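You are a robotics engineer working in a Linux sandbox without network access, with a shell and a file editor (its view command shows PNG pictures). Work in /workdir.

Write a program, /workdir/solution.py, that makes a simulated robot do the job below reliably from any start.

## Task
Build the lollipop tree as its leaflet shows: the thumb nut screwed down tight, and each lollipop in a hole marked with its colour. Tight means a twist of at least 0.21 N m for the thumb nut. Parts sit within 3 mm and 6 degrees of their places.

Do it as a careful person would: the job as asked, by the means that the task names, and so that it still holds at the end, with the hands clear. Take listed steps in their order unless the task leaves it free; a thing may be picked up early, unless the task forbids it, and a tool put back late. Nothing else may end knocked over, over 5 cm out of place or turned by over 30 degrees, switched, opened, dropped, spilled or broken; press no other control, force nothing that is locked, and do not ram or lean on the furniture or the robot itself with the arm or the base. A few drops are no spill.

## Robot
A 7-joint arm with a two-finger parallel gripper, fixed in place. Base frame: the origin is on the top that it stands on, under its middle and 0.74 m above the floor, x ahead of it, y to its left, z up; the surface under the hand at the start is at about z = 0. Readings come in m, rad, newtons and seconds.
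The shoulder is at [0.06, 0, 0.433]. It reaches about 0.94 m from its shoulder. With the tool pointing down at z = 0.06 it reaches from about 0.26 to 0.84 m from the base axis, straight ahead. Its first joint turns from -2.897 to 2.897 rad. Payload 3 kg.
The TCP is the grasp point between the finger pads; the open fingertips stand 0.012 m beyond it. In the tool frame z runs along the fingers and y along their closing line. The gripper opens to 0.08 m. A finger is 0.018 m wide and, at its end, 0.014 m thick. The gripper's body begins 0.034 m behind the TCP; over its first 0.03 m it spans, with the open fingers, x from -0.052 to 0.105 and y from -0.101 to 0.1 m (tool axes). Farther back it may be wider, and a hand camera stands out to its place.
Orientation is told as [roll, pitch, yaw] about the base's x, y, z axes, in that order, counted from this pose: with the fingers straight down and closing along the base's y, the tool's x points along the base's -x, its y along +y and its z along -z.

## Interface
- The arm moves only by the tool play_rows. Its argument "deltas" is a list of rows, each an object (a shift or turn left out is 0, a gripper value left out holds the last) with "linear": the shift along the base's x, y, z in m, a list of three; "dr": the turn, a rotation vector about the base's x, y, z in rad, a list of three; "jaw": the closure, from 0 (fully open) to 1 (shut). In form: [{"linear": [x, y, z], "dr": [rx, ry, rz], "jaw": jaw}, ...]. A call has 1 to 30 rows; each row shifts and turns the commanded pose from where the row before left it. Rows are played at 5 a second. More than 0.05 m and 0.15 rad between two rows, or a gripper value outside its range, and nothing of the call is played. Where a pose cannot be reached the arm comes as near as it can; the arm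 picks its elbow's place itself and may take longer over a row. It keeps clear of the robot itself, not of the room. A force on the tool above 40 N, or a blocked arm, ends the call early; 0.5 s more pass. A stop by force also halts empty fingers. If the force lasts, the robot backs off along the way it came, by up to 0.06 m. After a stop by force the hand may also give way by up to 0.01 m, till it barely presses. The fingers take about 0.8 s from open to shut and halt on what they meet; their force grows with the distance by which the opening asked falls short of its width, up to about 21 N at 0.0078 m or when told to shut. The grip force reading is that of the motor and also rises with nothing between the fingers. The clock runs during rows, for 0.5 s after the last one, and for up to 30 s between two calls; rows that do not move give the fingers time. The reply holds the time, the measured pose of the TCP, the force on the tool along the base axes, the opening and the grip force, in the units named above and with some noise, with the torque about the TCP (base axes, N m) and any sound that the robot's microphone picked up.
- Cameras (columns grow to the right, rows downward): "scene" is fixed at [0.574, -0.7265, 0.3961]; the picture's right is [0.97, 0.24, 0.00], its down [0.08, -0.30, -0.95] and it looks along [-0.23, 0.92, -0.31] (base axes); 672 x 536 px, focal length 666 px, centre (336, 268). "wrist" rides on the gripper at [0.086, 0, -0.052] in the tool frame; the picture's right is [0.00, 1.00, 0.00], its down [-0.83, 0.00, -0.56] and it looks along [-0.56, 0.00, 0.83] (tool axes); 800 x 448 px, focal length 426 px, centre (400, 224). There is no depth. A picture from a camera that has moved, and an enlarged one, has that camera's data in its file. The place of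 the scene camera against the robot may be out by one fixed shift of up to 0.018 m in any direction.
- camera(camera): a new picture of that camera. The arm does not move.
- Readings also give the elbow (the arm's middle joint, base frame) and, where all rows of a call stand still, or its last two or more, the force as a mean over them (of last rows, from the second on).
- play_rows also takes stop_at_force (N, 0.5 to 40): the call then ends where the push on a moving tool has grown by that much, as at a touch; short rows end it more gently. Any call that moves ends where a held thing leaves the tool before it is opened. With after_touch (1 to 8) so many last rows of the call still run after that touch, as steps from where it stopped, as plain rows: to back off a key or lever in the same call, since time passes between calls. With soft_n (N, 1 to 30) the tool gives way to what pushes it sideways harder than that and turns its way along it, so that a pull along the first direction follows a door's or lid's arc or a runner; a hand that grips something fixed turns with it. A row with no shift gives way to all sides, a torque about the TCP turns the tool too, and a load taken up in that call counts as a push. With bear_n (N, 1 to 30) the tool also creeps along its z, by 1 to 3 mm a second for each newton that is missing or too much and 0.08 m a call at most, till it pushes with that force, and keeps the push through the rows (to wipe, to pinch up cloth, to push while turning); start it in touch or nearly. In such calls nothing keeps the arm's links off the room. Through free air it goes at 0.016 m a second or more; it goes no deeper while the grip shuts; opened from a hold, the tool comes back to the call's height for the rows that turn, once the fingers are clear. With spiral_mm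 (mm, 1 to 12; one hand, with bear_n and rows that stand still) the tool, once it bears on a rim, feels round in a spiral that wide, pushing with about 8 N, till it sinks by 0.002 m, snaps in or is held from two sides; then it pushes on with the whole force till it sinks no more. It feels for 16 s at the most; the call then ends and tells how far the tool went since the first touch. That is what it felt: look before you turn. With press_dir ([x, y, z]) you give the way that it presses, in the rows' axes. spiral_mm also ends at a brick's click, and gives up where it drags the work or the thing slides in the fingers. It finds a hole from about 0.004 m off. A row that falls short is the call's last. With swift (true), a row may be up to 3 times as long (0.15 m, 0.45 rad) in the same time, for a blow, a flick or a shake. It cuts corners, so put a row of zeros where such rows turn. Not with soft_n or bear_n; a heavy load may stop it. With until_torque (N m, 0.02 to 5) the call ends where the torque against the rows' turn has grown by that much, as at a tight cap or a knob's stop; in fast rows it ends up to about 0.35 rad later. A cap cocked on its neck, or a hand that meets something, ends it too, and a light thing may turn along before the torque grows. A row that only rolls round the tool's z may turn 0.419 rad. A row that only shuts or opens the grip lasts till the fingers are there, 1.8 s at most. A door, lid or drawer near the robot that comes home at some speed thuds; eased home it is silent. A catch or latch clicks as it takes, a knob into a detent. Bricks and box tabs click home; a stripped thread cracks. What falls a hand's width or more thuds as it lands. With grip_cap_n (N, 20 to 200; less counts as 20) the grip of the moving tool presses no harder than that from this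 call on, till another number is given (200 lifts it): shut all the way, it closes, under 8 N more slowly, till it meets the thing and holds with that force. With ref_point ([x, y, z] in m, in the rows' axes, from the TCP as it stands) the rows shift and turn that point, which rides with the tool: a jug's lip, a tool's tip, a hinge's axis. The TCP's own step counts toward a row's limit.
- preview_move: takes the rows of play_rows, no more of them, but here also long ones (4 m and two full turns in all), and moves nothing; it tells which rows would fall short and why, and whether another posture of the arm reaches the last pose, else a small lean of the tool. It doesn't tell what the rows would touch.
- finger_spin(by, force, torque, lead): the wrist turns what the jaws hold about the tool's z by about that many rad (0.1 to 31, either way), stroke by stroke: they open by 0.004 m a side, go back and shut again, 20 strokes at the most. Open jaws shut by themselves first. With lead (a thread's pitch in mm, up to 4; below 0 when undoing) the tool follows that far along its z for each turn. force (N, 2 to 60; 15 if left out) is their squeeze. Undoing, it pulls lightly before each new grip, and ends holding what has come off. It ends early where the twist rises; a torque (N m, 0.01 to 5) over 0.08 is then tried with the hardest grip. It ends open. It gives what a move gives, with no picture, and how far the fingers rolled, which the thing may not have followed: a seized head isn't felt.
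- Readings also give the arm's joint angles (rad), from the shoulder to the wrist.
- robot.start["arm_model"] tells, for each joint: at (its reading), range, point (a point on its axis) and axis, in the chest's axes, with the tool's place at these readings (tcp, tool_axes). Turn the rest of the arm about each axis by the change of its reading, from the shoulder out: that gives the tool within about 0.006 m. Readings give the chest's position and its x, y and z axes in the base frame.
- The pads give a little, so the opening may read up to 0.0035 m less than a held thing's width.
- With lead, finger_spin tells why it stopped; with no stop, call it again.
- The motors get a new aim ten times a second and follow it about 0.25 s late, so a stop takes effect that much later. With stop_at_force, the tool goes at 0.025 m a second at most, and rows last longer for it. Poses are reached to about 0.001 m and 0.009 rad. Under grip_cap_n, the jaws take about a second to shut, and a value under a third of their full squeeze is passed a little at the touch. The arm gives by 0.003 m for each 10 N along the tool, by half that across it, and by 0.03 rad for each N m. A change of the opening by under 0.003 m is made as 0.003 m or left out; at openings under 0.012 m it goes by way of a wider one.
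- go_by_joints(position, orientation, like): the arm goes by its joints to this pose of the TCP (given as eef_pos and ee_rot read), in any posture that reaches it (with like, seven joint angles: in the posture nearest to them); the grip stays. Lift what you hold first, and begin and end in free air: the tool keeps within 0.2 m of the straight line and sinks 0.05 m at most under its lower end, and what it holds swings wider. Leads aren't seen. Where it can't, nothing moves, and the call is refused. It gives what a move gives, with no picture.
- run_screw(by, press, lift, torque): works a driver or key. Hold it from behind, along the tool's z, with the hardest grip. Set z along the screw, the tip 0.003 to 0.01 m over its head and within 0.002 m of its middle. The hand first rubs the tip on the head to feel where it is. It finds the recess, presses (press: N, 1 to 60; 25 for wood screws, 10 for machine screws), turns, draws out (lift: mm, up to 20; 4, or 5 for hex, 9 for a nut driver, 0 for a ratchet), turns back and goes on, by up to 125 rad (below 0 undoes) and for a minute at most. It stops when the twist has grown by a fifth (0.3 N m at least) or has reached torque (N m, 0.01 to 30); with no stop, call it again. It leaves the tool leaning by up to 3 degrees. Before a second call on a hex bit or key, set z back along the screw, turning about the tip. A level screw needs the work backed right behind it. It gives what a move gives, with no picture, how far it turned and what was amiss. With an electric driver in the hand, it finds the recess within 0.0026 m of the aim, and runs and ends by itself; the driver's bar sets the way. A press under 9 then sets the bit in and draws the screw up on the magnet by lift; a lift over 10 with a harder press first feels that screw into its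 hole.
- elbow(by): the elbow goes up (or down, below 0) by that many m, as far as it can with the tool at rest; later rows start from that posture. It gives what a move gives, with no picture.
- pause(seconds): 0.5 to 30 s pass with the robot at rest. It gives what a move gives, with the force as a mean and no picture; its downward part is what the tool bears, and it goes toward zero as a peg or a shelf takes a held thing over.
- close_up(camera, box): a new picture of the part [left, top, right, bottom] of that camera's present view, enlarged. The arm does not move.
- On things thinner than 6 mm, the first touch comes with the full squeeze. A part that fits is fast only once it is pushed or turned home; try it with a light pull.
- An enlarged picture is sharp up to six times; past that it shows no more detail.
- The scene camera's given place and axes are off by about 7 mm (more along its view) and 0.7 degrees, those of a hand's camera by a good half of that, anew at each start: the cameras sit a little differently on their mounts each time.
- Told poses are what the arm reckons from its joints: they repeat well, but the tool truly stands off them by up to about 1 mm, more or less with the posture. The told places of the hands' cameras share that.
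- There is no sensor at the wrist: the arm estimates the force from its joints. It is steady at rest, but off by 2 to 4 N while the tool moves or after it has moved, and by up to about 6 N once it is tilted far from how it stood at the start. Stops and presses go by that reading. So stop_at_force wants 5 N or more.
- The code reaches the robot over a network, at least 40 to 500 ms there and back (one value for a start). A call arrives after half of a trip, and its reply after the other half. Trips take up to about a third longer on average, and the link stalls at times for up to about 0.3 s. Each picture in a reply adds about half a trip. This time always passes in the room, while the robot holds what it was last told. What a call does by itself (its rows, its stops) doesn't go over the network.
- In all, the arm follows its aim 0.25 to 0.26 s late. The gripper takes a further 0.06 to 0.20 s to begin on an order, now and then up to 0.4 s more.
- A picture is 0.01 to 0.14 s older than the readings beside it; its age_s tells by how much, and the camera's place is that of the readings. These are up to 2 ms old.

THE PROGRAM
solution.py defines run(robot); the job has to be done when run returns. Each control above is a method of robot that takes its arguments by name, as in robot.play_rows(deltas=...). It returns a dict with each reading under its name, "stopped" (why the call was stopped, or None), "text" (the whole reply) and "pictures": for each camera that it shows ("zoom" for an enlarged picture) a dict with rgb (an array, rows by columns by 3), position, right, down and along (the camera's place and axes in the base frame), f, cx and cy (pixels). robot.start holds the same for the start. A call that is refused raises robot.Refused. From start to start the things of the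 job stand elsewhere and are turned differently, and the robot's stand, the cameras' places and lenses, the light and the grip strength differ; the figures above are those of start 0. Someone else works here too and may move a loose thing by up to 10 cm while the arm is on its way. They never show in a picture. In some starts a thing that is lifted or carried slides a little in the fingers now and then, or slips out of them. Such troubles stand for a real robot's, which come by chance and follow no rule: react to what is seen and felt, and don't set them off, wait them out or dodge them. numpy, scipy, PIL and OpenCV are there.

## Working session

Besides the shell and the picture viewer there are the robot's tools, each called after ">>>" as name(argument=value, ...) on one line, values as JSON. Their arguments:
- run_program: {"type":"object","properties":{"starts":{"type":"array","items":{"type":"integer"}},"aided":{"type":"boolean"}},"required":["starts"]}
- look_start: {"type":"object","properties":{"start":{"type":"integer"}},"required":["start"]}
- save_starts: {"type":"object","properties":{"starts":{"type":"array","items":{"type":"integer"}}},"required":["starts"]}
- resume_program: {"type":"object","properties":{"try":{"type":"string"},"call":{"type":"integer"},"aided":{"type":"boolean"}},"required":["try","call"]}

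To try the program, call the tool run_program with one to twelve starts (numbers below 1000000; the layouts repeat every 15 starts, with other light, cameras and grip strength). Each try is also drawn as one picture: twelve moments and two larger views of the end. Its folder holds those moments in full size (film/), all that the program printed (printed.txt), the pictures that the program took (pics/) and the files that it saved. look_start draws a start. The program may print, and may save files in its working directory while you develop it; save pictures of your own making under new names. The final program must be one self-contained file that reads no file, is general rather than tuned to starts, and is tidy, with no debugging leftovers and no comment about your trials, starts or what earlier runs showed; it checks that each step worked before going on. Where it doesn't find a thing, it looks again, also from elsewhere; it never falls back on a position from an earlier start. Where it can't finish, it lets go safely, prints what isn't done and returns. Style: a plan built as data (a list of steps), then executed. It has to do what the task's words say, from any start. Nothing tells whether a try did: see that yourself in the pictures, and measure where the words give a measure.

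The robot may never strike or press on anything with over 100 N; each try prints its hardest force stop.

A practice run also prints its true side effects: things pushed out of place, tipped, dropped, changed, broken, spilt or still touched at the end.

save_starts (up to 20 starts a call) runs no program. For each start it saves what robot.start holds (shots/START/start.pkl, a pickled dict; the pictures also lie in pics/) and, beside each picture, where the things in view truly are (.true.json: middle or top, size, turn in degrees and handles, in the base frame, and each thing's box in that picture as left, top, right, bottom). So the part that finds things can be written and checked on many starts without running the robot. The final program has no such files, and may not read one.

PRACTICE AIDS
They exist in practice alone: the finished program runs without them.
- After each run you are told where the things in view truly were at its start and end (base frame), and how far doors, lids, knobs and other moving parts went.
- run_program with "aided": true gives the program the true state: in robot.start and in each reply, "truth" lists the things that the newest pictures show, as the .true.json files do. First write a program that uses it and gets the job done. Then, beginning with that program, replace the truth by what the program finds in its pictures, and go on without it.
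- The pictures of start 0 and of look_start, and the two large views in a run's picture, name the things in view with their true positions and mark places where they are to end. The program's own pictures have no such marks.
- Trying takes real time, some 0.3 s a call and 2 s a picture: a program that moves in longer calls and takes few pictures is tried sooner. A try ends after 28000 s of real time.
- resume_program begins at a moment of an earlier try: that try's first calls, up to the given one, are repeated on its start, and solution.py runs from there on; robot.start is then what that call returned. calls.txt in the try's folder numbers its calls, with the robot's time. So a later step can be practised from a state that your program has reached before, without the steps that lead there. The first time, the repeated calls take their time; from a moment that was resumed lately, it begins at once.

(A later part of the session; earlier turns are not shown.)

```bash
cd /workdir; cat src/i_hand.py src/g_bench.py
```

```text
# ---------------------------------------------------------------- taking and leaving things

EMPTY_GAP = 0.0012


def need(visit, what):
    if visit is None:
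        raise NoWay(f"there is no way to {what}")
    return visit


@contextmanager
def trying(bench, visit):
    """Notes the visit as a setback if it ends in trouble, so that another one is chosen next time."""
    try:
        yield
    except Trouble:
        bench.setbacks.append(visit)
        raise


def come_in(bench, way, place, axes, short=0.0):
    """Feels its way in from the end of a way to a pose, or to a little short of it."""
    arm, bench.way_out = bench.arm, place + way.shifts
    goal = place + short * unit(way.shifts[1])
    for _ in range(2):
        corners = bench.way_out[1:1 + present_leg(bench)][::-1]
        if not arm.move(np.vstack([corners, goal]), axes, stop_at_force=8) or norm(arm.place - goal) < 0.003:
            return
    raise Trouble("the hand met something on its way in")


def present_leg(bench):
    away, lengths = norm(bench.way_out - bench.arm.place), norm(np.diff(bench.way_out, axis=0))
    return int(np.argmin(away[:-1] + away[1:] - lengths))


def withdraw(bench, **options):
    if bench.way_out is not None:
        if bench.arm.move(bench.way_out[1 + present_leg(bench):], step=0.02, **options):
            raise Trouble("the hand was stopped on its way out")
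        bench.way_out = None


def approach(bench, visit):
    """Brings the open fingers round a thing after a last look at it, and returns the thing as seen."""
    bench.arm.grip(visit.gap)
    bench.travel(visit.empty.q)
    seen = bench.look_again(visit.thing, bench.picture())
    come_in(bench, visit.empty, *tool_poses(seen.place, seen.axes, visit.held.place, visit.held.axes))
    return seen


def take(bench, visit):
    with trying(bench, visit):
        arm, seen = bench.arm, approach(bench, visit)
        arm.grip(0)
        if arm.gap < EMPTY_GAP or abs(arm.gap - visit.holds.width) > 0.004:
            arm.grip(visit.gap)
            raise Trouble(f"the fingers did not get the {seen.title}")
        held = seen.seen_from(arm.place, arm.axes)
        bench.held, bench.holds = held.shifted((visit.held.place - held.place) * (0, 1, 0)), visit.holds
        bench.things.remove(visit.thing)
        bench.way_out = arm.aim[0] + visit.loaded.shifts
        withdraw(bench, **({"stop_at_force": 10} if isinstance(seen, (Tier, Nut)) and bench.on_post(seen) else {}))
        check_hold(bench)


def check_hold(bench):
    if bench.arm.gap < max(EMPTY_GAP, bench.holds.width - 0.005):
        raise Trouble(f"the {bench.held.title} slipped in the fingers")


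def travel_to(bench, offers, what):
    """Carries the held thing to the start of the way in of the first visit that it can get to, and returns that."""
    for visit in islice(offers, 4):
        with suppress(NoWay):
            bench.travel(visit.loaded.q)
            return visit
    raise NoWay(f"there is no way to {what}")


def carry(bench, offers):
    visit = travel_to(bench, offers, f"fit the {bench.held.title}")
    check_hold(bench)
    bench.held = visit.held
    return visit


def press_down(bench, place, step, force):
    """Goes down to a little below the place or to a touch, and tells how far above the place the tool stopped."""
    arm = bench.arm
    arm.move(at_height(arm.aim[0], place[2] - 0.006), step=step, stop_at_force=force)
    check_hold(bench)
    return arm.place[2] - place[2]


def let_go(bench, visit, thing):
    bench.arm.grip(visit.gap)
    bench.held = None
    bench.things.append(thing)
    bench.way_out = bench.arm.aim[0] + visit.empty.shifts
    withdraw(bench)


def put_down(bench):
    """Puts the held thing on a free part of the table, and returns it."""
    visit = travel_to(bench, layings(bench, bench.held, bench.holds), f"put the {bench.held.title} down")
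    with suppress(Trouble):
        come_in(bench, visit.loaded, visit.place, visit.axes)
    thing = visit.thing
    if isinstance(thing, Lollipop):
        thing = replace(thing, place=at_height(thing.place, HEAD_HEIGHT))
    let_go(bench, visit, thing)
    return thing


def shift(bench, visit):
    """Moves a thing to where it is easy to take."""
    take(bench, visit)
    thing = put_down(bench)
    seen = bench.look_again(thing, bench.picture(), reaches=WIDE)
    thing.place, thing.axes = seen.place, seen.axes


def pick_of_neighbour(bench, things):
    """A visit by which a lollipop that keeps the hand from one of the things can be shifted, or None."""
    loose = bench.loose(*LOLLIPOP_COLOURS)
    for thing in things:
        visit = pick_for_shifting(bench, thing, bench.room(thing, *loose), 0.001)
        if visit:
            places = visit.place + np.vstack([np.linspace(0, way.shifts[1], 6) for way in (visit.empty, visit.loaded)])
            poses, load = (places, np.broadcast_to(visit.axes, (12, 3, 3))), visit.held.shape().balls
            gaps = {other: min(hand_clearance(other.shape(), *poses, visit.gap).min(),
                               (other.shape().distance(carried(*poses, load[:, :3])) - load[:, 3]).min())
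                    for other in loose if other is not thing}
            for other in sorted((other for other in gaps if gaps[other] < 0.02), key=gaps.get):
                pick = pick_for_shifting(bench, other, bench.room(other), 0.0005)
                if pick:
                    return pick
    return None


def make_room_for(bench, things):
    """Shifts one of the things, or a lollipop that is in their way, to where it is easy to take."""
    def pick_of_one(least, *ignored):
        return cheapest(pick_for_shifting(bench, thing, bench.room(thing, *ignored), least) for thing in things)

    shift(bench, need(pick_of_one(0.0015) or pick_of_neighbour(bench, things) or pick_of_one(-0.0005)
                      or pick_of_one(-0.0005, *bench.loose(*LOLLIPOP_COLOURS)), f"take the {things[0].title}"))


def empty_hand(bench):
    """Backs the hand out and puts down what it holds; what sticks on the post is let go there."""
    arm = bench.arm
    if bench.held is not None and bench.on_post(bench.held.moved(arm.place, arm.axes)):
        try:
            withdraw(bench, stop_at_force=10)
        except Trouble:
            arm.grip(bench.holds.gaps[-1])
            bench.held = None
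    with suppress(Trouble):
        withdraw(bench)
    bench.way_out = None
    if bench.held is not None and arm.gap > EMPTY_GAP and not isinstance(bench.held, Foot):
        with suppress(NoWay):
            put_down(bench)
    abandon(bench)


def take_stock(bench):
    """Gets the hand clear and empty, and looks at everything."""
    arm = bench.arm
    empty_hand(bench)
    for rise in (0.16, 0.1, 0.05) if arm.place[2] < 0.2 else ():
        path = track(arm.q, [arm.place + rise * UP], arm.axes)
        gaps = None if path is None else clearance(bench.room(), path, arm.gap)
        if path is not None and gaps.min() > min(gaps[0], 0.01) - 0.001:
            arm.move(arm.aim[0] + rise * UP)
            break
    bench.survey()
    bench.known, bench.checked, bench.post_measured = True, True, False


def abandon(bench):
    """Sets down what is still in the hand, straight below, and lifts the hand clear."""
    arm, held, bench.held = bench.arm, bench.held, None
    if held is not None and arm.gap > EMPTY_GAP:
        arm.move(at_height(arm.aim[0], 0.0), stop_at_force=6)
        arm.grip(bench.holds.gaps[0])
        arm.move(arm.aim[0] + 0.15 * UP)


# ---------------------------------------------------------------- the bench: what is known, and looking again

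BUSY_SPACE = Shape([span((-2, 2), (-2, 2), (0, 0.2))])
OVERVIEW = ((-0.3, -0.36), (-0.3, -0.06), (0.03, -0.1), (0.36, -0.06), (0.36, -0.36), (0.03, -0.36))
INVENTORY = {"foot": 1, "nut": 1, "red": 4, "yellow": 4, "green": 4, **dict.fromkeys([*TIERS, *BLOCK_WIDTHS], 1)}


def camera_axes(azimuth, tilt, roll):
    """Axes of a camera that looks down, leaning by tilt so that it looks toward azimuth."""
    return rz(azimuth) @ ry(-tilt) @ rz(roll - azimuth) @ DOWN


class Bench:
    """The things on the table and in the hand, as last seen."""

    def __init__(self, robot):
        self.arm = Arm(robot)
        self.camera = Camera(robot.start["pictures"]["wrist"], self.arm.place, self.arm.axes)
        self.leaflet, self.things, self.surveys = None, [], 0
        self.held, self.holds = None, None  # the thing in the hand, in the tool's frame, and the kind of its hold
        self.way_out = None  # the places by which the hand gets clear from where it is
        self.setbacks = []  # the visits that did not work out
        self.cleared_at = self.handy_at = None  # where the foot stood when it had room round it, and was within reach
        self.known = self.checked = self.post_measured = self.screwed_down = self.nut_tight = False

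    def named(self, name):
        return [thing for thing in self.things if thing.name == name]

    def find(self, name):
        if not self.named(name):
            raise Trouble(f"the {name} was not found")
        return self.named(name)[0]

    def room(self, *without):
        fixtures = leaflet_shape(*self.leaflet) if self.leaflet else Shape()
        return sum((thing.shape() for thing in self.things if thing not in without), fixtures)

    def on_post(self, thing):
        return any(norm((thing.place - foot.place)[:2]) < 0.006 for foot in self.named("foot"))

    def mounted(self, name):
        return any(self.on_post(tier) and abs(tier.place[2] - tier.kind.seat) < 0.003 for tier in self.named(name))

    def holes(self, colour):
        return [(tier, k) for name in TIERS if self.mounted(name) for tier in self.named(name)
                for k, (mark, _) in enumerate(tier.holes()) if mark == colour]

    def planted(self, colour):
        """For each hole of the colour, the lollipop that stands in it, or None."""
        return [next((lollipop for lollipop in self.named(colour) if seated_in(tier.holes()[k][1], lollipop)), None)
                for tier, k in self.holes(colour)]

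    def loose(self, *colours):
        return [lollipop for colour in colours for lollipop in self.named(colour) if lollipop not in self.planted(colour)]

    def travel(self, goal):
        """Goes to a posture; as far as the ends allow, it keeps out of where things could have been moved to."""
        arm, room, ends = self.arm, self.room(), np.array([self.arm.q, goal])
        load = None if self.held is None else self.held.shape().balls
        berths = [BUSY_SPACE] + [thing.shape().widened(margin) for thing in self.things
                                 if isinstance(thing, (Foot, Tier)) for margin in (0.1, 0.05)]
        berths = [berth for berth in berths if clearance(berth, ends, arm.gap, load).min() > 0.005]
        route = (berths and find_route(sum(berths, room), *ends, arm.gap, load)) or find_route(room, *ends, arm.gap, load)
        if route is None:
            raise NoWay("there is no free way")
        for q in route:
            arm.go(q)

    def picture(self):
        picture = self.arm.call("camera", camera="wrist")["pictures"]["wrist"]
        return View(self.camera, picture, (self.arm.place, self.arm.axes), self.arm.gap)

    def zoom(self, view, points):
        """An enlarged picture of the part of the present view that holds the points."""
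        pixels = view.project(points)
        half = np.maximum((np.ptp(pixels, axis=0) / view.size).max() / 2, 1 / 12).clip(0, 0.5) * view.size
        middle = np.clip((pixels.min(0) + pixels.max(0)) / 2, half, view.size - half)
        box = [int(v) for v in np.concatenate([middle - half, middle + half])]
        picture = self.arm.call("close_up", camera="wrist", box=box)["pictures"]["zoom"]
        return View(self.camera, picture, view.reading, view.gap)

    def look_at(self, target, distance, azimuth, tilt, roll, cost):
        """Takes a picture of the target from the handiest of the given sides, with the hand above everything."""
        room, axes = self.room() + BUSY_SPACE, camera_axes(azimuth, tilt, roll)
        places, tools = self.camera.hand_poses(target - np.reshape(distance, (-1, 1)) * axes[..., 2], axes)
        free = hand_clearance((room + OWN_BODY).around(target, 0.7, 0.1), places, tools, self.arm.gap) > 0.015
        order = np.argsort(np.where(free, cost, np.inf))[:min(200, free.sum())]
        q, effort = best_postures(room, places[order], tools[order], self.arm.q)
        for k in np.argsort(effort + cost[order])[:min(4, np.isfinite(effort).sum())]:
            with suppress(NoWay):
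                self.travel(q[k])
                return self.picture()
        raise NoWay("there is no free place to look from")

    def look_around(self):
        """Turns the hand on the spot, high over the table, until the leaflet is found."""
        arm, views = self.arm, []
        out = bearing(arm.place - SHOULDER)
        for reach, height in ((0.4, 0.46), (0.36, 0.56)):
            arm.move(at_height(SHOULDER + reach * heading(out), height), step=0.045)
            for wrist in (1.9, 0.63, -0.63, -1.9, -3.14):
                arm.go(np.append(arm.q[:6], wrist))
                views.append(self.picture())
            self.camera.balance_on(views)
            with suppress(Trouble):
                self.leaflet = find_leaflet(views)
                return views
        raise Trouble("the leaflet was not found")

    def overview(self, slant):
        """Pictures that cover the table in front of the leaflet, from straight above or slanting toward the robot."""
        place, yaw = self.leaflet
        azimuth, tilt, roll = grid(rad(np.arange(0, 360, 45)), rad([0, 10, 20, 30, 40]), yaw + rad(np.arange(0, 360, 30)))
        azimuth, tilt, roll = (a[(tilt > 0) | (azimuth == 0)] for a in (azimuth, tilt, roll))
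        views, spots = [], [place + rz(yaw) @ (across, ahead, 0) for across, ahead in OVERVIEW]
        nearest = np.argmin(norm(np.array(spots) - self.arm.place)) if self.surveys else 0
        treetop = [foot.place + 0.1 * UP for foot in self.named("foot") if self.screwed_down]
        for target in spots[nearest:] + spots[:nearest] + treetop:
            sight = camera_axes(azimuth, tilt, roll)[..., 2]
            wanted = np.sin(slant) * heading(bearing(-target) + self.surveys % 3 - 1) - np.cos(slant) * UP
            cost = 2 * norm(sight - wanted) + 0.6 * np.abs(np.cos(roll - yaw)) + STAND.hides(target - 0.44 * sight, target)
            with suppress(NoWay):
                views.append(self.look_at(target, 0.44, azimuth, tilt, roll, cost))
        return views

    def survey(self):
        """Finds all things afresh; while any is missing, looks from other sides too."""
        views = [] if self.leaflet else self.look_around()
        for slant in rad([0, 35]):
            views += self.overview(slant)
            if not views:
                raise Trouble("the bench could not be looked at")
            if not self.surveys:
                self.leaflet = calibrate_on_bench(self.camera, views, self.leaflet)
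                self.arm.set_level(self.camera.level)
            self.surveys += 1
            self.things = find_things(views, self.leaflet, self.screwed_down)
            if all(len(self.named(name)) == count for name, count in INVENTORY.items()):
                return

    def look_again(self, thing, view, freedoms=None, reaches=NEAR):
        """The thing as the view shows it now; as it was where the view cannot tell."""
        room = self.room(thing).around(thing.place, 0.4) + STAND
        close = isinstance(thing, Lollipop) and view.depth(thing.place) < 0.25
        model = thing.taken_as(WholeLollipop) if close else thing
        freedoms = freedoms or model.slides
        fitted = fit(model, [view], freedoms, reaches, (0.004, 0.06))
        found, due = support(fitted, view, room)
        if isinstance(thing, Tier) and found > 0.2 * due:
            fitted = fit(fitted.taken_as(GlossyTier), [view], freedoms, FINE, (0.002, 0.03))
            found, due = support(fitted, view, room)
        if due < 16:
            return thing
        if found < 0.5 * due:
            raise Trouble(f"the {thing.title} is not where it was")
        return fitted.taken_as(type(thing))

    def follow_tree(self, tier, view):
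        """Measures a mounted tier, and moves the whole tree along with it."""
        fitted = self.look_again(tier, view, UPRIGHT, WIDE[1:])
        if abs(fitted.place[2] - tier.kind.seat) > 0.004:
            raise Trouble(f"the {tier.name} is not in its seat")
        turn = rz(fitted.yaw - tier.yaw)
        shift = at_height(fitted.place - turn @ tier.place, 0)
        for thing in self.things:
            if thing.name == "foot" or (thing.place[2] > 0.03 and norm((thing.place - fitted.place)[:2]) < 0.095):
                thing.place, thing.axes = shift + turn @ thing.place, turn @ thing.axes
        return fitted
```

```bash
cd /workdir; cat src/h_plan.py
```

```text
# ---------------------------------------------------------------- planning to take and to leave things

HANDY_COST, SPINNING_REACH = 3.5, 0.33


@dataclass(frozen=True)
class Holds:
    """Ways to hold a thing: its places and axes in the tool's frame, and how much each is disliked."""
    places: np.ndarray
    axes: np.ndarray
    costs: np.ndarray
    width: float  # the opening that is read when it is held
    gaps: tuple  # openings for coming and going, the widest first

    def only(self, held):
        return replace(self, places=held.place[None], axes=held.axes[None], costs=np.zeros(1))


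@dataclass
class Way:
    """Straight legs of the tool away from a pose, as the shifts to their corners, and the posture at their end."""
    shifts: np.ndarray
    q: np.ndarray


@dataclass(eq=False)
class Visit:
    """A pose in which the hand takes or leaves a thing, with its ways there when empty and when loaded."""
    thing: Thing
    holds: Holds
    place: np.ndarray
    axes: np.ndarray
    gap: float
    empty: Way
    loaded: Way
    cost: float

    @property
    def held(self):
        return self.thing.seen_from(self.place, self.axes)


def spins(degrees):
    return rad(np.arange(0, 360, degrees))


def first(found):
    return next(iter(found), None)


def tool_poses(places, axes, held_places, held_axes):
    """Where the tool is when a thing that it holds so stands so."""
    tools = axes @ np.swapaxes(held_axes, -1, -2)
    return places - (tools @ held_places[..., None])[..., 0], tools


def upright_holds(height, pitches, width, gaps):
    """Holds on a standing thing's axis at a height, with the hand leaning by the pitches, the first one liked best."""
    axes = np.swapaxes(ry(rad(pitches)) @ DOWN, 1, 2)
    return Holds(-height * axes[..., 2], axes, 2 * np.abs(rad(pitches) - rad(pitches[0])), width, gaps)


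def tier_holds(kind, pitches=(57, 50, 64, 72, 40, 30)):
    return upright_holds(kind.height - 0.012, pitches, 2 * kind.hub + 0.0005, (0.06, 0.05))


def nut_holds(pitches=(0,)):
    return upright_holds(0.016, pitches, 0.0305, (0.052, 0.044, 0.039))


def lying(colour, middle, way):
    """A lollipop that lies on the table with its stick pointing that way."""
    slope = np.arccos((STICK_RADIUS - HEAD_HEIGHT) / STICK_REACH)
    return Lollipop(colour, middle + HEAD_HEIGHT * UP - 0.034 * heading(way), rz(way) @ ry(slope))


def candidates(things, holds, turns):
    """Tool poses for every thing, hold and turn about the thing's axis, with the thing's and the hold's number."""
    t, h, turn = grid(np.arange(len(things)), np.arange(len(holds.costs)), turns)
    places, axes = (np.array([getattr(thing, key) for thing in things]) for key in ("place", "axes"))
    return *tool_poses(places[t], axes[t] @ rz(turn), holds.places[h], holds.axes[h]), t, h


def lollipop_holds(pitches, skews, offsets, stations, width, gaps):
    """Holds by the stick's angles from the fingers, the grasped point's offset and its station along the stick."""
    pitch, skew, k, station = grid(rad(pitches), rad(skews), np.arange(len(offsets)), stations)
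    axes, offset = ry(pitch) @ rx(skew), np.array(offsets)[k]
    costs = 1.5 * np.abs(skew) + (norm(offset * (1.5, 0, 1)) / 0.009) ** 2 + 10 * (station - stations[0])
    holds = Holds(offset - station[:, None] * axes[..., 2], axes, costs, width, gaps)
    shape = Lollipop("", np.zeros(3), np.eye(3)).shape()
    hands = tool_poses(np.zeros(3), np.eye(3), holds.places, axes)
    free = (hand_clearance(shape, *hands, width + 0.003) > -0.001) & (hand_clearance(shape, *hands, gaps[-1]) > 0.0005)
    heights = hand_height(*candidates([lying("", np.zeros(3), 0.0)], holds, spins(15))[:2], gaps[-1])
    free &= heights.reshape(len(costs), -1).max(1) > -0.006
    return Holds(holds.places[free], axes[free], costs[free], width, gaps)


POST_HOLDS = upright_holds(0.128, (0, 15, 30), POST_SIDE, (0.04,))
HEAD_OFFSETS = (0, 0, 0), (0, 0, 0.003), (-0.003, 0, 0.005), (0, 0, 0.007)
HEAD_GRIP = 0.0256, (0.042, 0.036, 0.032)
PLAIN_HOLDS = lollipop_holds([39, 29, 49], [0], HEAD_OFFSETS[2:3], [0.0], *HEAD_GRIP)
PLANTING_HOLDS = lollipop_holds(np.arange(24, 57, 5.0), np.arange(-24, 25, 12), HEAD_OFFSETS, [0.0], *HEAD_GRIP)
SHIFTING_HOLDS = (
    lollipop_holds(np.arange(-165, 180, 15), np.arange(-45, 46, 15), HEAD_OFFSETS[1:], [0.0], *HEAD_GRIP),
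    lollipop_holds(np.arange(-165, 180, 15), [-75, -65, -55, -45, 45, 55, 65, 75],
                   [(x, 0, z) for x in (-0.0055, -0.003, 0, 0.003, 0.0055) for z in (0.005, 0.0075, 0.009)],
                   [0.0], *HEAD_GRIP),
    lollipop_holds(np.r_[-150:-29:15, 30:151:15], [0], [(0, 0, z) for z in (0.003, 0.006, 0.0075, 0.009)],
                   [0.04, 0.05, 0.06, 0.068], 0.003, (0.022, 0.013)),
)


def fitting_holds(camera, thing):
    """The holds with which a thing is built in; of a lollipop the camera has to see the whole stick."""
    if not isinstance(thing, Lollipop):
        return tier_holds(thing.kind) if isinstance(thing, Tier) else nut_holds()
    border = camera.border(PLANTING_HOLDS.places + STICK_REACH * PLANTING_HOLDS.axes[..., 2])
    costs = PLANTING_HOLDS.costs + np.where(border > 25, np.maximum(0, 1 - border / 80) ** 2, np.inf)
    return replace(PLANTING_HOLDS, costs=costs)


def shifting_holds(thing):
    """The families of holds with which a thing can be moved over the table."""
    if isinstance(thing, Lollipop):
        return SHIFTING_HOLDS
    return [tier_holds(thing.kind, (30, 0, 15, 45, 60, 72)) if isinstance(thing, Tier)
            else nut_holds((0, 15, 30, 45, -15, -30))]


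def rate_poses(room, places, axes, costs, gap, least, near=None, most=2000):
    """The costs of tool poses with tightness and awkwardness added (infinite: impossible), and their postures."""
    height, postures = hand_height(places, axes, gap), np.zeros((len(places), 7))
    costs = costs + np.where(height > 0.0003, 0.6 * np.maximum(0, 1 - height / 0.003) ** 2, np.inf)
    k = np.flatnonzero(np.isfinite(costs))
    if len(k):
        middle = places[k].mean(0)
        gaps = hand_clearance((room + OWN_BODY).around(middle, 0.21 + norm(places[k] - middle).max()),
                              places[k], axes[k], gap)
        costs[k] += np.where(gaps > least, 2 * np.maximum(0, 1 - gaps / 0.012) ** 2, np.inf)
    order = np.argsort(costs)[:np.isfinite(costs).sum()]
    costs[order[most:]] = np.inf
    for k in np.array_split(order[:most], len(order[:most]) // 400 + 1):
        postures[k], effort = best_postures(room, places[k], axes[k], near)
        costs[k] += effort
    return costs, postures


def likeness(places, axes, place, turn):
    """1 for tool poses that are the same as the given one, falling to 0 as they differ."""
    return np.exp(-(norm(places - place) / 0.03) ** 2 - 2 * (3 - (axes * turn).sum((1, 2))))


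def legs_away(axes, loaded, rise):
    """Ways out from a pose, the plainest first."""
    back = -axes[:, 2]
    backing = [[0.07 * back], [0.07 * back, 0.07 * UP], [0.03 * back, 0.1 * UP], [0.13 * back]]
    rising = [[0.08 * UP], [0.15 * UP]]
    aside = [[length * heading(bearing(back) + turn), *then] for then in ([0.1 * UP], []) for length in (0.05, 0.12)
             for turn in rad([0, 45, -45, 90, -90, 135, -135, 180])]
    if rise:
        return [[rise * UP] + legs for legs in [[], [0.04 * UP]] + backing + rising + aside]
    return ((rising + backing if loaded else backing + rising)
            + [[start] + legs for legs in aside for start in (0.032 * UP, 0.008 * UP, 0.035 * back)])


def find_way(room, q, gap, load=None, rise=0.0):
    """A way out from a posture on which nothing gets tighter than it is there."""
    place, axes = tool_pose(q)
    near = (room + OWN_BODY).around(place, 0.45)

    def gaps_at(shifts):
        poses = place + shifts, np.broadcast_to(axes, (len(shifts), 3, 3))
        found = np.minimum(hand_clearance(near, *poses, gap), 4 * hand_height(*poses, gap))
        return np.column_stack([found] + ([] if load is None else [load_clearance(near, *poses, load)]))

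    needed = np.minimum(gaps_at(np.zeros((1, 3))), 0.005) - 0.001
    if rise:
        needed[:, 1:][needed[:, 1:] < 0] = -1  # what is threaded on or stuck in something
    for legs in legs_away(axes, load is not None, rise):
        corners = np.cumsum([np.zeros(3)] + legs, 0)
        between = np.vstack([np.linspace(a, b, int(norm(b - a) / 0.007) + 2) for a, b in zip(corners, corners[1:])])
        if gaps_at(corners[-1:]).min() > 0.016 and all((gaps_at(part) > needed).all() for part in (between[2::5], between)):
            path = track(q, place + corners[1:], axes)
            if (path is not None and np.min(arm_clearance(room, path)) > 0
                    and joint_room(path).min() > min(joint_room(q), 0.07) - 0.008):
                return Way(corners, path[-1])
    return None


def visits(bench, room, things, holds, turns, dislike=None, least=0.0015, rise=0.0):
    """Visits at which the hand holds one of the things where it stands or is to stand, the best first."""
    places, axes, t, h = candidates(things, holds, turns)
    costs = holds.costs[h] + (0 if dislike is None else dislike(places, axes, t))
    for setback in bench.setbacks:
        costs = costs + 3 * likeness(places, axes, setback.place, setback.axes) + (norm(places - setback.place) < 0.02)
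    costs, postures = rate_poses(room, places, axes, costs, holds.gaps[-1], least, bench.arm.q, most=600)
    for _ in range(10):
        k = costs.argmin()
        if np.isinf(costs[k]):
            return
        thing, pose = things[t[k]], (places[k:k + 1], axes[k:k + 1])
        rooms = [min(hand_clearance(room + OWN_BODY, *pose, gap)[0], 4 * hand_height(*pose, gap)[0], 0.004)
                 for gap in holds.gaps]
        gap = holds.gaps[np.argmax(np.array(rooms) > rooms[-1] - 0.0004)]
        load = thing.seen_from(places[k], axes[k]).shape().balls
        loaded = find_way(room, postures[k], holds.width, load, rise)
        empty = loaded and find_way(room + thing.shape(), postures[k], gap)
        if empty:
            yield Visit(thing, holds, places[k], axes[k], gap, empty, loaded, costs[k])
        costs += 2 * likeness(places, axes, places[k], axes[k])
        costs[k] = np.inf


def tiers_on(foot):
    return [Tier(name, at_height(foot.place, kind.seat), foot.axes) for name, kind in TIERS.items()]


def grown_tree(foot):
    """The room that the tree will take when it is finished."""
    return sum((tier.shape() for tier in tiers_on(foot)),
               Shape(drums=[foot.drum(0.088, 0.06, 0.134), foot.drum(0.052, 0.1, 0.194)]))


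def drawing_out(bench, thing):
    """How far a thing has to go straight up before it is free."""
    if isinstance(thing, Lollipop):
        return 0.045 * (thing.stick[2] < -0.95)
    return (STUD_TOP + 0.03 - thing.place[2]) * (thing.place[2] > 0.03 and bench.on_post(thing))


def picks(bench, room, thing, holds, least=0.0015, dislike=None):
    return visits(bench, room, [thing], holds, spins(10), dislike, least, drawing_out(bench, thing))


def fittings(bench, room, targets, holds, turns, dislike=None):
    return visits(bench, room, targets, holds, turns, dislike, 0.001, drawing_out(bench, targets[0]))


def fit_for(room, target, holds, turns):
    """The holds, each with the cost added of bringing the thing to its target with it."""
    places, axes, _, h = candidates([target], holds, turns)
    costs = rate_poses(room, places, axes, holds.costs[h], holds.gaps[-1], 0.003)[0]
    return replace(holds, costs=costs.reshape(len(holds.costs), -1).min(1))


def resting_places(bench, thing):
    """Poses for the thing on free parts of the table from which it is easy to take again, and their costs."""
    place, yaw = bench.leaflet
    tall = sum(map(grown_tree, bench.named("foot")), leaflet_shape(place, yaw) + STAND)
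    room = sum(map(grown_tree, bench.named("foot")), bench.room(thing))
    spots = np.column_stack(grid(np.arange(-0.42, 0.46, 0.025), np.arange(-0.46, -0.07, 0.025), [0]))
    spots = place + spots @ rz(yaw).T
    free = (room + STAND).distance(spots + HEAD_HEIGHT * UP) - thing.radius
    costs = (np.where(free > 0.005, 4 * np.maximum(0, 1 - free / 0.09) ** 2, np.inf) + 4 * np.abs(norm(spots) - 0.52)
             + 6 * np.maximum(0, 1 - tall.solid_distance(spots + 0.07 * UP) / 0.2) ** 2 + norm(spots - bench.arm.place))
    things, prices = [], []
    for _ in range(6):
        spot = spots[costs.argmin()]
        if isinstance(thing, Lollipop):
            things += [lying(thing.name, spot, way) for way in spins(30)]
        else:
            things += [replace(thing, place=spot, axes=np.eye(3))]
        prices += [costs.min()] * (len(things) - len(prices))
        costs[norm(spots - spot) < 0.1] = np.inf
    holds = PLAIN_HOLDS if isinstance(thing, Lollipop) else fitting_holds(bench.camera, thing)
    places, axes, _, _ = candidates(things, holds, [np.pi] if isinstance(thing, Lollipop) else spins(30))
    retaking = rate_poses(room, places, axes, 0.0, holds.gaps[0], 0.008)[0].reshape(len(things), -1)
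    return things, prices + np.minimum(np.sort(retaking)[:, 1], 6)


def layings(bench, held, holds, places=None):
    """Visits at which the held thing can be put down; a lollipop may be let go a little above the table."""
    things, costs = places or resting_places(bench, held)
    lifts = (0.001, 0.004, 0.008) if isinstance(held, Lollipop) else (0.0,)
    costs = (costs[:, None] + 150 * np.array(lifts)).ravel()
    return visits(bench, bench.room(), [thing.shifted(lift * UP) for thing in things for lift in lifts], holds.only(held),
                  spins(15), lambda places, axes, t: costs[t], least=0.005)


def standing_in(bench, colour):
    """A lollipop as it is to stand in each free hole of the colour, those nearest the robot first."""
    holes = [tier.holes()[k][1] for (tier, k), taken in zip(bench.holes(colour), bench.planted(colour)) if not taken]
    return [standing(colour, hole) for hole in sorted(holes, key=norm)]


def plantings(bench, targets, holds):
    """Visits at which a lollipop is planted, liked less for a later target and where the tree hides the stick."""
    room = bench.room()

    def dislike(places, axes, t):
        eyes = places + axes @ bench.camera.seat + 0.025 * UP
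        tips = np.array([target.tip + 0.025 * UP for target in targets])[t]
        lines = np.concatenate([np.linspace(tips + rise * UP, eyes, 12) for rise in (0.0, 0.015, 0.03)])
        return 2.0 * t + 2.5 * (room.around(targets[0].place, 0.35).distance(lines).min(0) < 0.004)

    return fittings(bench, room, targets, holds, spins(7.5), dislike)


def cheapest(found):
    return min(filter(None, found), key=lambda visit: visit.cost, default=None)


def pick_for_planting(bench, colour):
    """The best visit to a loose lollipop that gives a hold with which it can go into a hole, or None."""
    for target in standing_in(bench, colour):
        holds = fit_for(bench.room(), target, fitting_holds(bench.camera, target), spins(15))
        spare = holds.costs.min()
        offers = [pick for lollipop in bench.loose(colour)
                  for pick in islice(picks(bench, bench.room(lollipop), lollipop, holds), 3) if pick.cost < spare + 4.5]
        for pick in sorted(offers, key=lambda pick: pick.cost):
            if first(plantings(bench, [target], holds.only(pick.held))):
                return pick
    return None


def pick_for_post(bench, thing, target, turns, dislike=None):
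    """A visit to a tier or the nut that gives a hold with which it can go on the post, or None."""
    room, holds = bench.room(thing), fitting_holds(bench.camera, thing)
    return first(pick for pick in picks(bench, room, thing, fit_for(room, target, holds, spins(15)), dislike=dislike)
                 if first(fittings(bench, room, [target], holds.only(pick.held), turns)))


def pick_for_shifting(bench, thing, room, least):
    """A visit to the thing that gives a hold with which it can be laid down in a better place, or None."""
    found = [pick for holds in shifting_holds(thing) for pick in islice(picks(bench, room, thing, holds, least), 5)]
    places = resting_places(bench, thing) if found else None
    return first(pick for pick in sorted(found, key=lambda pick: pick.cost)
                 if first(layings(bench, pick.held, pick.holds, places)))


def crowding(bench):
    """The parts so near the foot that the tree would keep the hand from them."""
    foot = bench.find("foot")
    parts = bench.loose(*LOLLIPOP_COLOURS) + bench.named("nut") + bench.named("small tier")
    room = bench.room(*parts, *bench.named("large tier")) + grown_tree(foot)
    return [part for part in parts if norm((part.place - foot.place)[:2]) < 0.22
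            and not first(picks(bench, room, part, fitting_holds(bench.camera, part), 0.003))]


def site_cost(bench, foot):
    """How hard the hardest step of building on this foot would be; near the shoulder the nut is hard to spin."""
    tiers, worst = tiers_on(foot), HANDY_COST + (SPINNING_REACH - norm((foot.place - SHOULDER)[:2])) / 0.005
    room = sum((part.shape() for part in (foot, *tiers)), leaflet_shape(*bench.leaflet))
    for colour in LOLLIPOP_COLOURS:
        for hole in sorted((hole for tier in tiers for mark, hole in tier.holes() if mark == colour), key=norm):
            lollipop = standing(colour, hole)
            visit = first(fittings(bench, room, [lollipop], PLAIN_HOLDS, spins(15)))
            worst, room = max(worst, visit.cost if visit else 20.0), room + lollipop.shape()
    return worst


def better_site(bench):
    """The foot slid clear of the robot's stand and the leaflet, if some hole is hard to reach where it is."""
    foot = bench.find("foot")
    now = site_cost(bench, foot)
    if now < HANDY_COST:
        return None
    reach, way = grid(np.arange(0, 0.15, 0.02), spins(15))
    paths = np.linspace(foot.place, foot.place + reach[:, None] * heading(way), 12)
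    gaps = bench.room(foot).distance(paths + HEAD_HEIGHT * UP).min(0)
    from_stand, from_leaflet = (shape.solid_distance(paths[-1] + 0.08 * UP) for shape in (STAND, leaflet_shape(*bench.leaflet)))
    cramped = np.maximum(0, 0.3 - from_stand) ** 2 + 2 * np.maximum(0, 0.21 - from_leaflet) ** 2 + 0.05 * reach ** 2
    spot = paths[-1, np.where(gaps > min(gaps[0] - 0.001, FOOT_RADIUS + 0.008), cramped, np.inf).argmin()]
    costs = {Foot("foot", spot, rz(foot.yaw + turn)): abs(turn) for turn in rad([0, 15, -15, 30, -30, 45])}
    costs = {site: cost + site_cost(bench, site) for site, cost in costs.items()}
    return min(costs, key=costs.get) if min(costs.values()) < now - 1 else None
```

```bash
cd /workdir; cat src/e_things.py; cat dev/g7.py
```

```text
# ---------------------------------------------------------------- the things

FLAT, FLAT_TURNING, FREE, UPRIGHT, ANYHOW = (0, 1), (0, 1, 5), (0, 1, 2), (0, 1, 2, 5), (0, 1, 2, 3, 4, 5)


def circle(radius, z=0.0, count=32):
    return radius * heading(np.linspace(0, 2 * np.pi, count, endpoint=False)) + z * UP


@dataclass(eq=False)
class Thing:
    """A rigid thing: its pose, the convex patches of colour that it shows, and the room that it takes."""
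    name: str
    place: np.ndarray
    axes: np.ndarray
    slides = FLAT  # the ways in which a picture can show it to have moved on the table
    radius = 0.047  # of the patch of table that it needs

    @property
    def title(self):
        return self.name

    @property
    def yaw(self):
        return bearing(self.axes[:, 0])

    def world(self, points):
        return self.place + points @ self.axes.T

    def moved(self, place, axes):
        """The thing after a change of frame."""
        return replace(self, place=place + axes @ self.place, axes=axes @ self.axes)

    def seen_from(self, place, axes):
        return self.moved(-place @ axes, axes.T)

    def shifted(self, shift):
        return replace(self, place=self.place + shift)

    def taken_as(self, kind):
        return kind(self.name, self.place, self.axes)

    def drum(self, radius, bottom, top):
        return self.place[0], self.place[1], radius, self.place[2] + bottom, self.place[2] + top

    def rings(self, *rings):
        """Rings of balls round its axis, each given by its height, its radius and the balls' radius."""
        return np.vstack([balls_at(self.world(circle(radius, z, int(radius / 0.0019) + 1)), size) for z, radius, size in rings])

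    def outlines(self, view):
        return [(colour, *outline(view, points)) for colour, points in self.patches(view)
                if view.depth(points).min() > 0.02]


class Post(Thing):
    """The square post with its stud, by itself."""

    def patches(self, view):
        return [("not any orange", self.world(circle(POST_SIDE / np.sqrt(2), POST_SHOULDER, 4) @ rz(np.pi / 4)))]

    def shape(self):
        return Shape(drums=[self.drum(0.01, 0, NUT_SEAT), self.drum(0.004, 0, STUD_TOP)],
                     balls=self.rings((STUD_TOP - 0.003, 0, 0.005),
                                      *((z, 0, 0.01) for z in np.arange(POST_SHOULDER, 0.04, -0.014))))


class Foot(Post):
    radius = FOOT_RADIUS

    def patches(self, view):
        rim = np.vstack([circle(FOOT_RADIUS, z, 40) for z in (0.001, FOOT_THICKNESS - 0.004)])
        return [("orange", self.world(rim))]

    def shape(self):
        drums = [self.drum(FOOT_RADIUS, 0, FOOT_THICKNESS), self.drum(COLLAR_RADIUS, 0, COLLAR_TOP)]
        rim = self.rings((FOOT_THICKNESS - 0.003, FOOT_RADIUS - 0.003, 0.003))
        return super().shape() + Shape(drums=drums, balls=rim)


class Tier(Thing):
    slides = FLAT_TURNING

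    @property
    def kind(self):
        return TIERS[self.name]

    @property
    def radius(self):
        return self.kind.radius

    def holes(self):
        return [(colour, self.world(self.kind.ring * heading(angle) + DISC_THICKNESS * UP))
                for colour, angle in self.kind.marks]

    def patches(self, view):
        return [(colour, hole + circle(MARK_RADIUS, count=24) @ self.axes.T) for colour, hole in self.holes()]

    def shape(self):
        kind, size = self.kind, DISC_THICKNESS / 4
        return Shape(drums=[self.drum(kind.radius, 0, DISC_THICKNESS), self.drum(kind.hub, 0, kind.height)],
                     balls=self.rings((size, kind.radius - size, 1.3 * size), (3 * size, kind.radius - size, 1.3 * size),
                                      (2 * size, 0.55 * kind.radius, 2 * size), (kind.height - 0.003, kind.hub - 0.003, 0.004)))


class GlossyTier(Tier):
    """A tier from near by and at a slant, where glare may wash its marks out."""

    def patches(self, view):
        return [(f"{colour} tint", points) for colour, points in super().patches(view)]


class WholeTier(GlossyTier):
    """A tier in the hand, where the rim of its disc can be measured too."""

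    def patches(self, view):
        rim = np.vstack([circle(self.kind.radius, z, 30) for z in (0.0005, DISC_THICKNESS)])
        return super().patches(view) + [("tone", self.world(rim))]


class Nut(Thing):
    def patches(self, view):
        rings = ((0.011, 0), (NUT_RADIUS - 0.0006, 0.0057), (NUT_RADIUS - 0.0006, 0.019), (0.011, NUT_HEIGHT))
        return [("amber", self.world(np.vstack([circle(*ring, 20) for ring in rings])))]

    def shape(self):
        return Shape(drums=[self.drum(NUT_RADIUS, 0, NUT_HEIGHT)],
                     balls=self.rings((0.007, NUT_RADIUS - 0.007, 0.007), (NUT_HEIGHT - 0.006, NUT_RADIUS - 0.007, 0.007)))


class Block(Thing):
    slides = FLAT_TURNING

    @property
    def box(self):
        half = np.array([BLOCK_LENGTH, BLOCK_WIDTHS[self.name], BLOCK_HEIGHT]) / 2
        return self.place + half[2] * UP, half, self.axes

    def patches(self, view):
        return [("wood", box_edges(self.box, 1.0))]

    def shape(self):
        edged = Shape.edged(self.box)
        return Shape(edged.boxes, balls=edged.balls[edged.balls[:, 2] > 0.01])


class Lollipop(Thing):
    """Named by its colour; its place is the head's middle and its z runs down the stick."""

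    @property
    def title(self):
        return f"{self.name} lollipop"

    @property
    def stick(self):
        return self.axes[:, 2]

    @property
    def tip(self):
        return self.place + STICK_REACH * self.stick

    def pointing(self, stick):
        return replace(self, axes=rz(bearing(stick)) @ ry(np.arccos(np.clip(stick[2], -1, 1))))

    def patches(self, view):
        sight = self.place - view.eye
        shrink = 1 - (HEAD_RADIUS / norm(sight)) ** 2
        rim = circle(HEAD_RADIUS * np.sqrt(max(shrink, 0))) @ (swing(view.axes[:, 2], unit(sight)) @ view.axes).T
        return [(self.name, view.eye + shrink * sight + rim)]

    def shape(self):
        along = np.concatenate([[0, 0.017, 0.0235], np.linspace(0.033, STICK_REACH - STICK_RADIUS, 7)])
        sizes = [BELT_RADIUS, 0.0035, 0.0058] + [STICK_RADIUS] * 7
        return Shape(balls=balls_at(self.place + along[:, None] * self.stick, sizes))


class WrappedHead(Lollipop):
    """A lollipop's head from near by, with the flared twist of its wrapper."""

    def patches(self, view):
        return super().patches(view) + [(self.name, self.world(np.vstack([circle(*ring, 16) for ring in TWIST])))]


class WholeLollipop(WrappedHead):
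    """A lollipop from near by, where the sides and the end of its stick can be measured too."""
    slides = FLAT_TURNING

    def outlines(self, view):
        sight = unit(self.tip - view.eye)
        side = unit(np.cross(self.stick, sight))
        front = np.cross(self.stick, side) * np.sign(self.stick @ sight)
        middles = self.place + np.linspace(0.035, STICK_REACH - 0.004, 10)[:, None] * self.stick
        end = self.tip + STICK_RADIUS * (0.9 * front + np.linspace(-0.45, 0.45, 6)[:, None] * side)
        points = np.vstack([middles + STICK_RADIUS * side, middles - STICK_RADIUS * side, end])
        run = unit(view.project(self.tip) - view.project(middles[0]))
        across = np.array([run[1], -run[0]])
        across *= np.sign(across @ (view.project(self.tip + 0.001 * side) - view.project(self.tip)))
        return super().outlines(view) + [("tone", points, np.repeat([across, -across, run], [10, 10, 6], 0))]


# ---------------------------------------------------------------- fitting things to their outlines

WIDE, NEAR, FINE = (0.01, 0.006, 0.003, 0.0015), (0.004, 0.0025, 0.0015, 0.001), (0.0015, 0.001, 0.0007)


def outline(view, points):
    """Points round the outline of a convex patch, and the outward direction of each in the picture."""
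    pixels, count = view.project(points), max(len(points), 40 * (len(points) < 16))
    corners = cv2.convexHull(np.float32(pixels), returnPoints=False).ravel()
    corners = np.append(corners, corners[0])
    sides = np.diff(pixels[corners], axis=0)
    walked = np.concatenate([[0], np.cumsum(norm(sides) + 1e-9)])
    where = np.interp((np.arange(count) + 0.5) / count * walked[-1], walked, np.arange(len(walked)))
    k, share = where.astype(int), (where % 1)[:, None]
    return (points[corners[k]] * (1 - share) + points[corners[k + 1]] * share,
            unit(sides[k] @ [[0, -1], [1, 0]] + 1e-12))


def edge_offsets(view, thing, reach):
    """Where the thing's outline should be, the pixels it moves per metre, and how far off it is (nan: not there)."""
    found = [np.zeros((0, 7))]
    for colour, points, normals in thing.outlines(view):
        pixels, depths = view.project(points), np.maximum(view.depth(points), 0.02)
        width = max(1.5, reach * view.focal / depths.mean())
        step = max(0.5, width / 16)
        offsets = step * np.arange(-int(width / step) - 4, int(width / step) + 5)
        line = pixels[:, None] + offsets[:, None] * normals[:, None]
        summed = np.cumsum(view.at(colour, line), 1)
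        inner, outer = (summed[:, 4:-4] - summed[:, :-8]) / 4, (summed[:, 8:] - summed[:, 4:-4]) / 4
        contrast = norm(inner - outer) if colour == "tone" else inner - outer
        rows, best = np.arange(len(line)), (contrast * (1 - 0.3 * np.abs(offsets[4:-4]) / width)).argmax(1)
        graded = colour == "tone" or colour in TINTS
        edge = offsets[4:-4][best] + step * (0.5 if graded else 4 * (inner + outer)[rows, best] - 3.5)
        edge[contrast[rows, best] < (0.07 if graded else 0.6)] = np.nan
        local = np.column_stack([normals * view.focal, -((pixels - view.centre) * normals).sum(1)])
        near = pixels[:, None] + np.array([-2, 0, 2])[:, None] * normals[:, None]
        visible = (view.at("open", near).min(1) > 0.99) & (view.at("open", line[rows, best + 8]) > 0.99)
        found.append(np.column_stack([points, local @ view.axes.T / depths[:, None], edge])[visible])
    found = np.vstack(found)
    return found[:, :3], found[:, 3:6], found[:, 6]


def edge_equations(view, thing, reach):
    """For each edge found: how a shift, a turn and a swelling of the thing move it, its offset and its scale."""
    points, slopes, offsets = edge_offsets(view, thing, reach)
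    points, slopes, offsets = (a[np.isfinite(offsets)] for a in (points, slopes, offsets))
    return (np.column_stack([slopes, np.cross(points - thing.place, slopes), norm(slopes)]), offsets,
            np.maximum(1.2, 0.5 * reach * norm(slopes)), points)


def robust_solve(matrix, offsets, scales, priors, start):
    """Least squares that ignores offsets far beyond their scale; the priors say how large the unknowns may be."""
    offsets, solution = offsets + matrix @ start, start
    for widen in (4, 3, 2, 1.5, 1, 1):
        weights = np.maximum(0, 1 - ((offsets - matrix @ solution) / (widen * scales)) ** 2) ** 2
        weighted = matrix.T * weights / (0.4 * scales) ** 2
        solution = np.linalg.solve(weighted @ matrix + np.diag(np.asarray(priors) ** -2.0), weighted @ offsets)
    return solution


def nudged(thing, freedoms, amounts):
    change = np.zeros(6)
    change[list(freedoms)] = amounts
    return replace(thing, place=thing.place + change[:3], axes=turned(change[3:]) @ thing.axes)


def fit(thing, views, freedoms, reaches=NEAR, doubt=(0.01, 0.2)):
    """The thing moved, in the given freedoms and by about doubt (metres, radians), onto its outline in the views."""
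    priors = np.append(np.repeat(doubt, 3)[list(freedoms)], 0.00025)
    change, fitted = np.zeros(len(priors)), thing
    for reach in reaches:
        matrix, offsets, scales, _ = map(np.concatenate, zip(*(edge_equations(v, fitted, reach) for v in views)))
        change = robust_solve(matrix[:, [*freedoms, 6]], offsets, scales, priors, np.append(change[:-1], 0))
        fitted = nudged(thing, freedoms, change[:-1])
    return fitted


def support(thing, view, room=None, reach=0.0015):
    """How many points of the thing's outline a view confirms, and how many it ought to show."""
    points, _, offsets = edge_offsets(view, thing, reach)
    if room is not None and len(points):
        offsets = offsets[~room.hides(view.eye, points)]
    return np.array([np.isfinite(offsets).sum(), len(offsets)])


def confirmed(thing, views, room=None, share=0.5, least=12):
    """Whether the views that ought to show the thing do so."""
    counts = sum(support(thing, view, room) for view in views)
    return counts[0] >= max(least, share * counts[1])


def calibrate(camera, things, views, reaches):
    """Finds the camera's errors of mounting and the table's level from things that stood still in the views."""
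    for reach in reaches:
        starts = np.cumsum([7 + 3 * len(views)] + [len(freedoms) + 1 for _, freedoms in things])
        equations = []
        for (j, view), (k, (thing, freedoms)) in product(enumerate(views), enumerate(things)):
            matrix, offsets, scales, points = edge_equations(view, thing, reach)
            block, slopes = np.zeros((len(offsets), starts[-1])), matrix[:, :3]
            block[:, :3] = -slopes @ view.told[1]
            block[:, 3:6] = -np.cross(points - view.eye, slopes) @ view.told[1]
            block[:, 6] = -slopes[:, 2]
            block[:, 7 + 3 * j:10 + 3 * j] = -slopes
            block[:, starts[k]:starts[k + 1]] = matrix[:, [*freedoms, 6]]
            equations.append((block, offsets, scales))
        priors = [0.005] * 3 + [0.01] * 3 + [0.0007] + [0.00025] * 3 * len(views)
        priors += [prior for _, freedoms in things for prior in [0.1] * len(freedoms) + [0.0003]]
        change = robust_solve(*map(np.concatenate, zip(*equations)), priors, np.zeros(starts[-1]))
        camera.shift, camera.turn = camera.shift + change[:3], turned(change[3:6]) @ camera.turn
        camera.level += change[6]
        things = [(nudged(thing, freedoms, change[starts[k]:starts[k + 1] - 1]), freedoms)
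                  for k, (thing, freedoms) in enumerate(things)]
from g6 import *
import main as M
V,S=views('024_start49')
TINTS['shade']=(-.58,-.58,-.58)
PROF=((.011,0),(.0155,.0075),(.0155,.0205),(.011,.0245))
HULL=np.vstack([circle(*r,24) for r in PROF])
class N(Nut):
    def patches(s,view):
        bore=[('shade',s.world(circle(.004,0,24)))]*int(unit(s.place-view.eye)@s.axes[:,2]>.3)
        return [('yellow tint',s.world(HULL))]+bore
def rest(spot,axes):
    n=N('nut',spot,axes);p=n.world(HULL);return n.shifted(spot-at_height(p.mean(0),p[:,2].min()))
def score(t,vs):
    s=0
    for v in vs:
        p,sl,o=edge_offsets(v,t,.0015);e=np.nan_to_num(o/norm(sl),nan=1)
        s+=(np.exp(-(e/.0006)**2)-.4).sum()
    return s
ims=[]
for n,p in ((288,(0.4674,0.2002)),(284,(0.4685,0.2029)),(275,(0.3268,-0.1539)),(152,(0.3892,-0.4819)),(210,(0.469,0.2015)),(176,(0.3748,-0.4303))):
    v=V[n];c=[fit(rest(at_height(p,0),rz(w)@ry(l)),[v],ANYHOW,NEAR,(.002,.3)) for l in rad([0,57,90,138,180]) for w in spins(45 if 0<l<3 else 360)]
    sc=np.array([score(t,[v]) for t in c]);k=np.argsort(-sc)[:6];print(n,[(int(sc[i]),int(np.degrees(np.arccos(c[i].axes[2,2]))),int(np.degrees(bearing(c[i].axes[:,2])))) for i in k], c[k[0]].world(HULL)[:,2].min())
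    t=c[k[0]];R=PROF+((.011,.0035),(.004,0))
    ims.append(crop(v,t.world(.012*UP),pts=t.world(np.vstack([circle(*r,24) for r in R]))))
sheet(ims,3)
```

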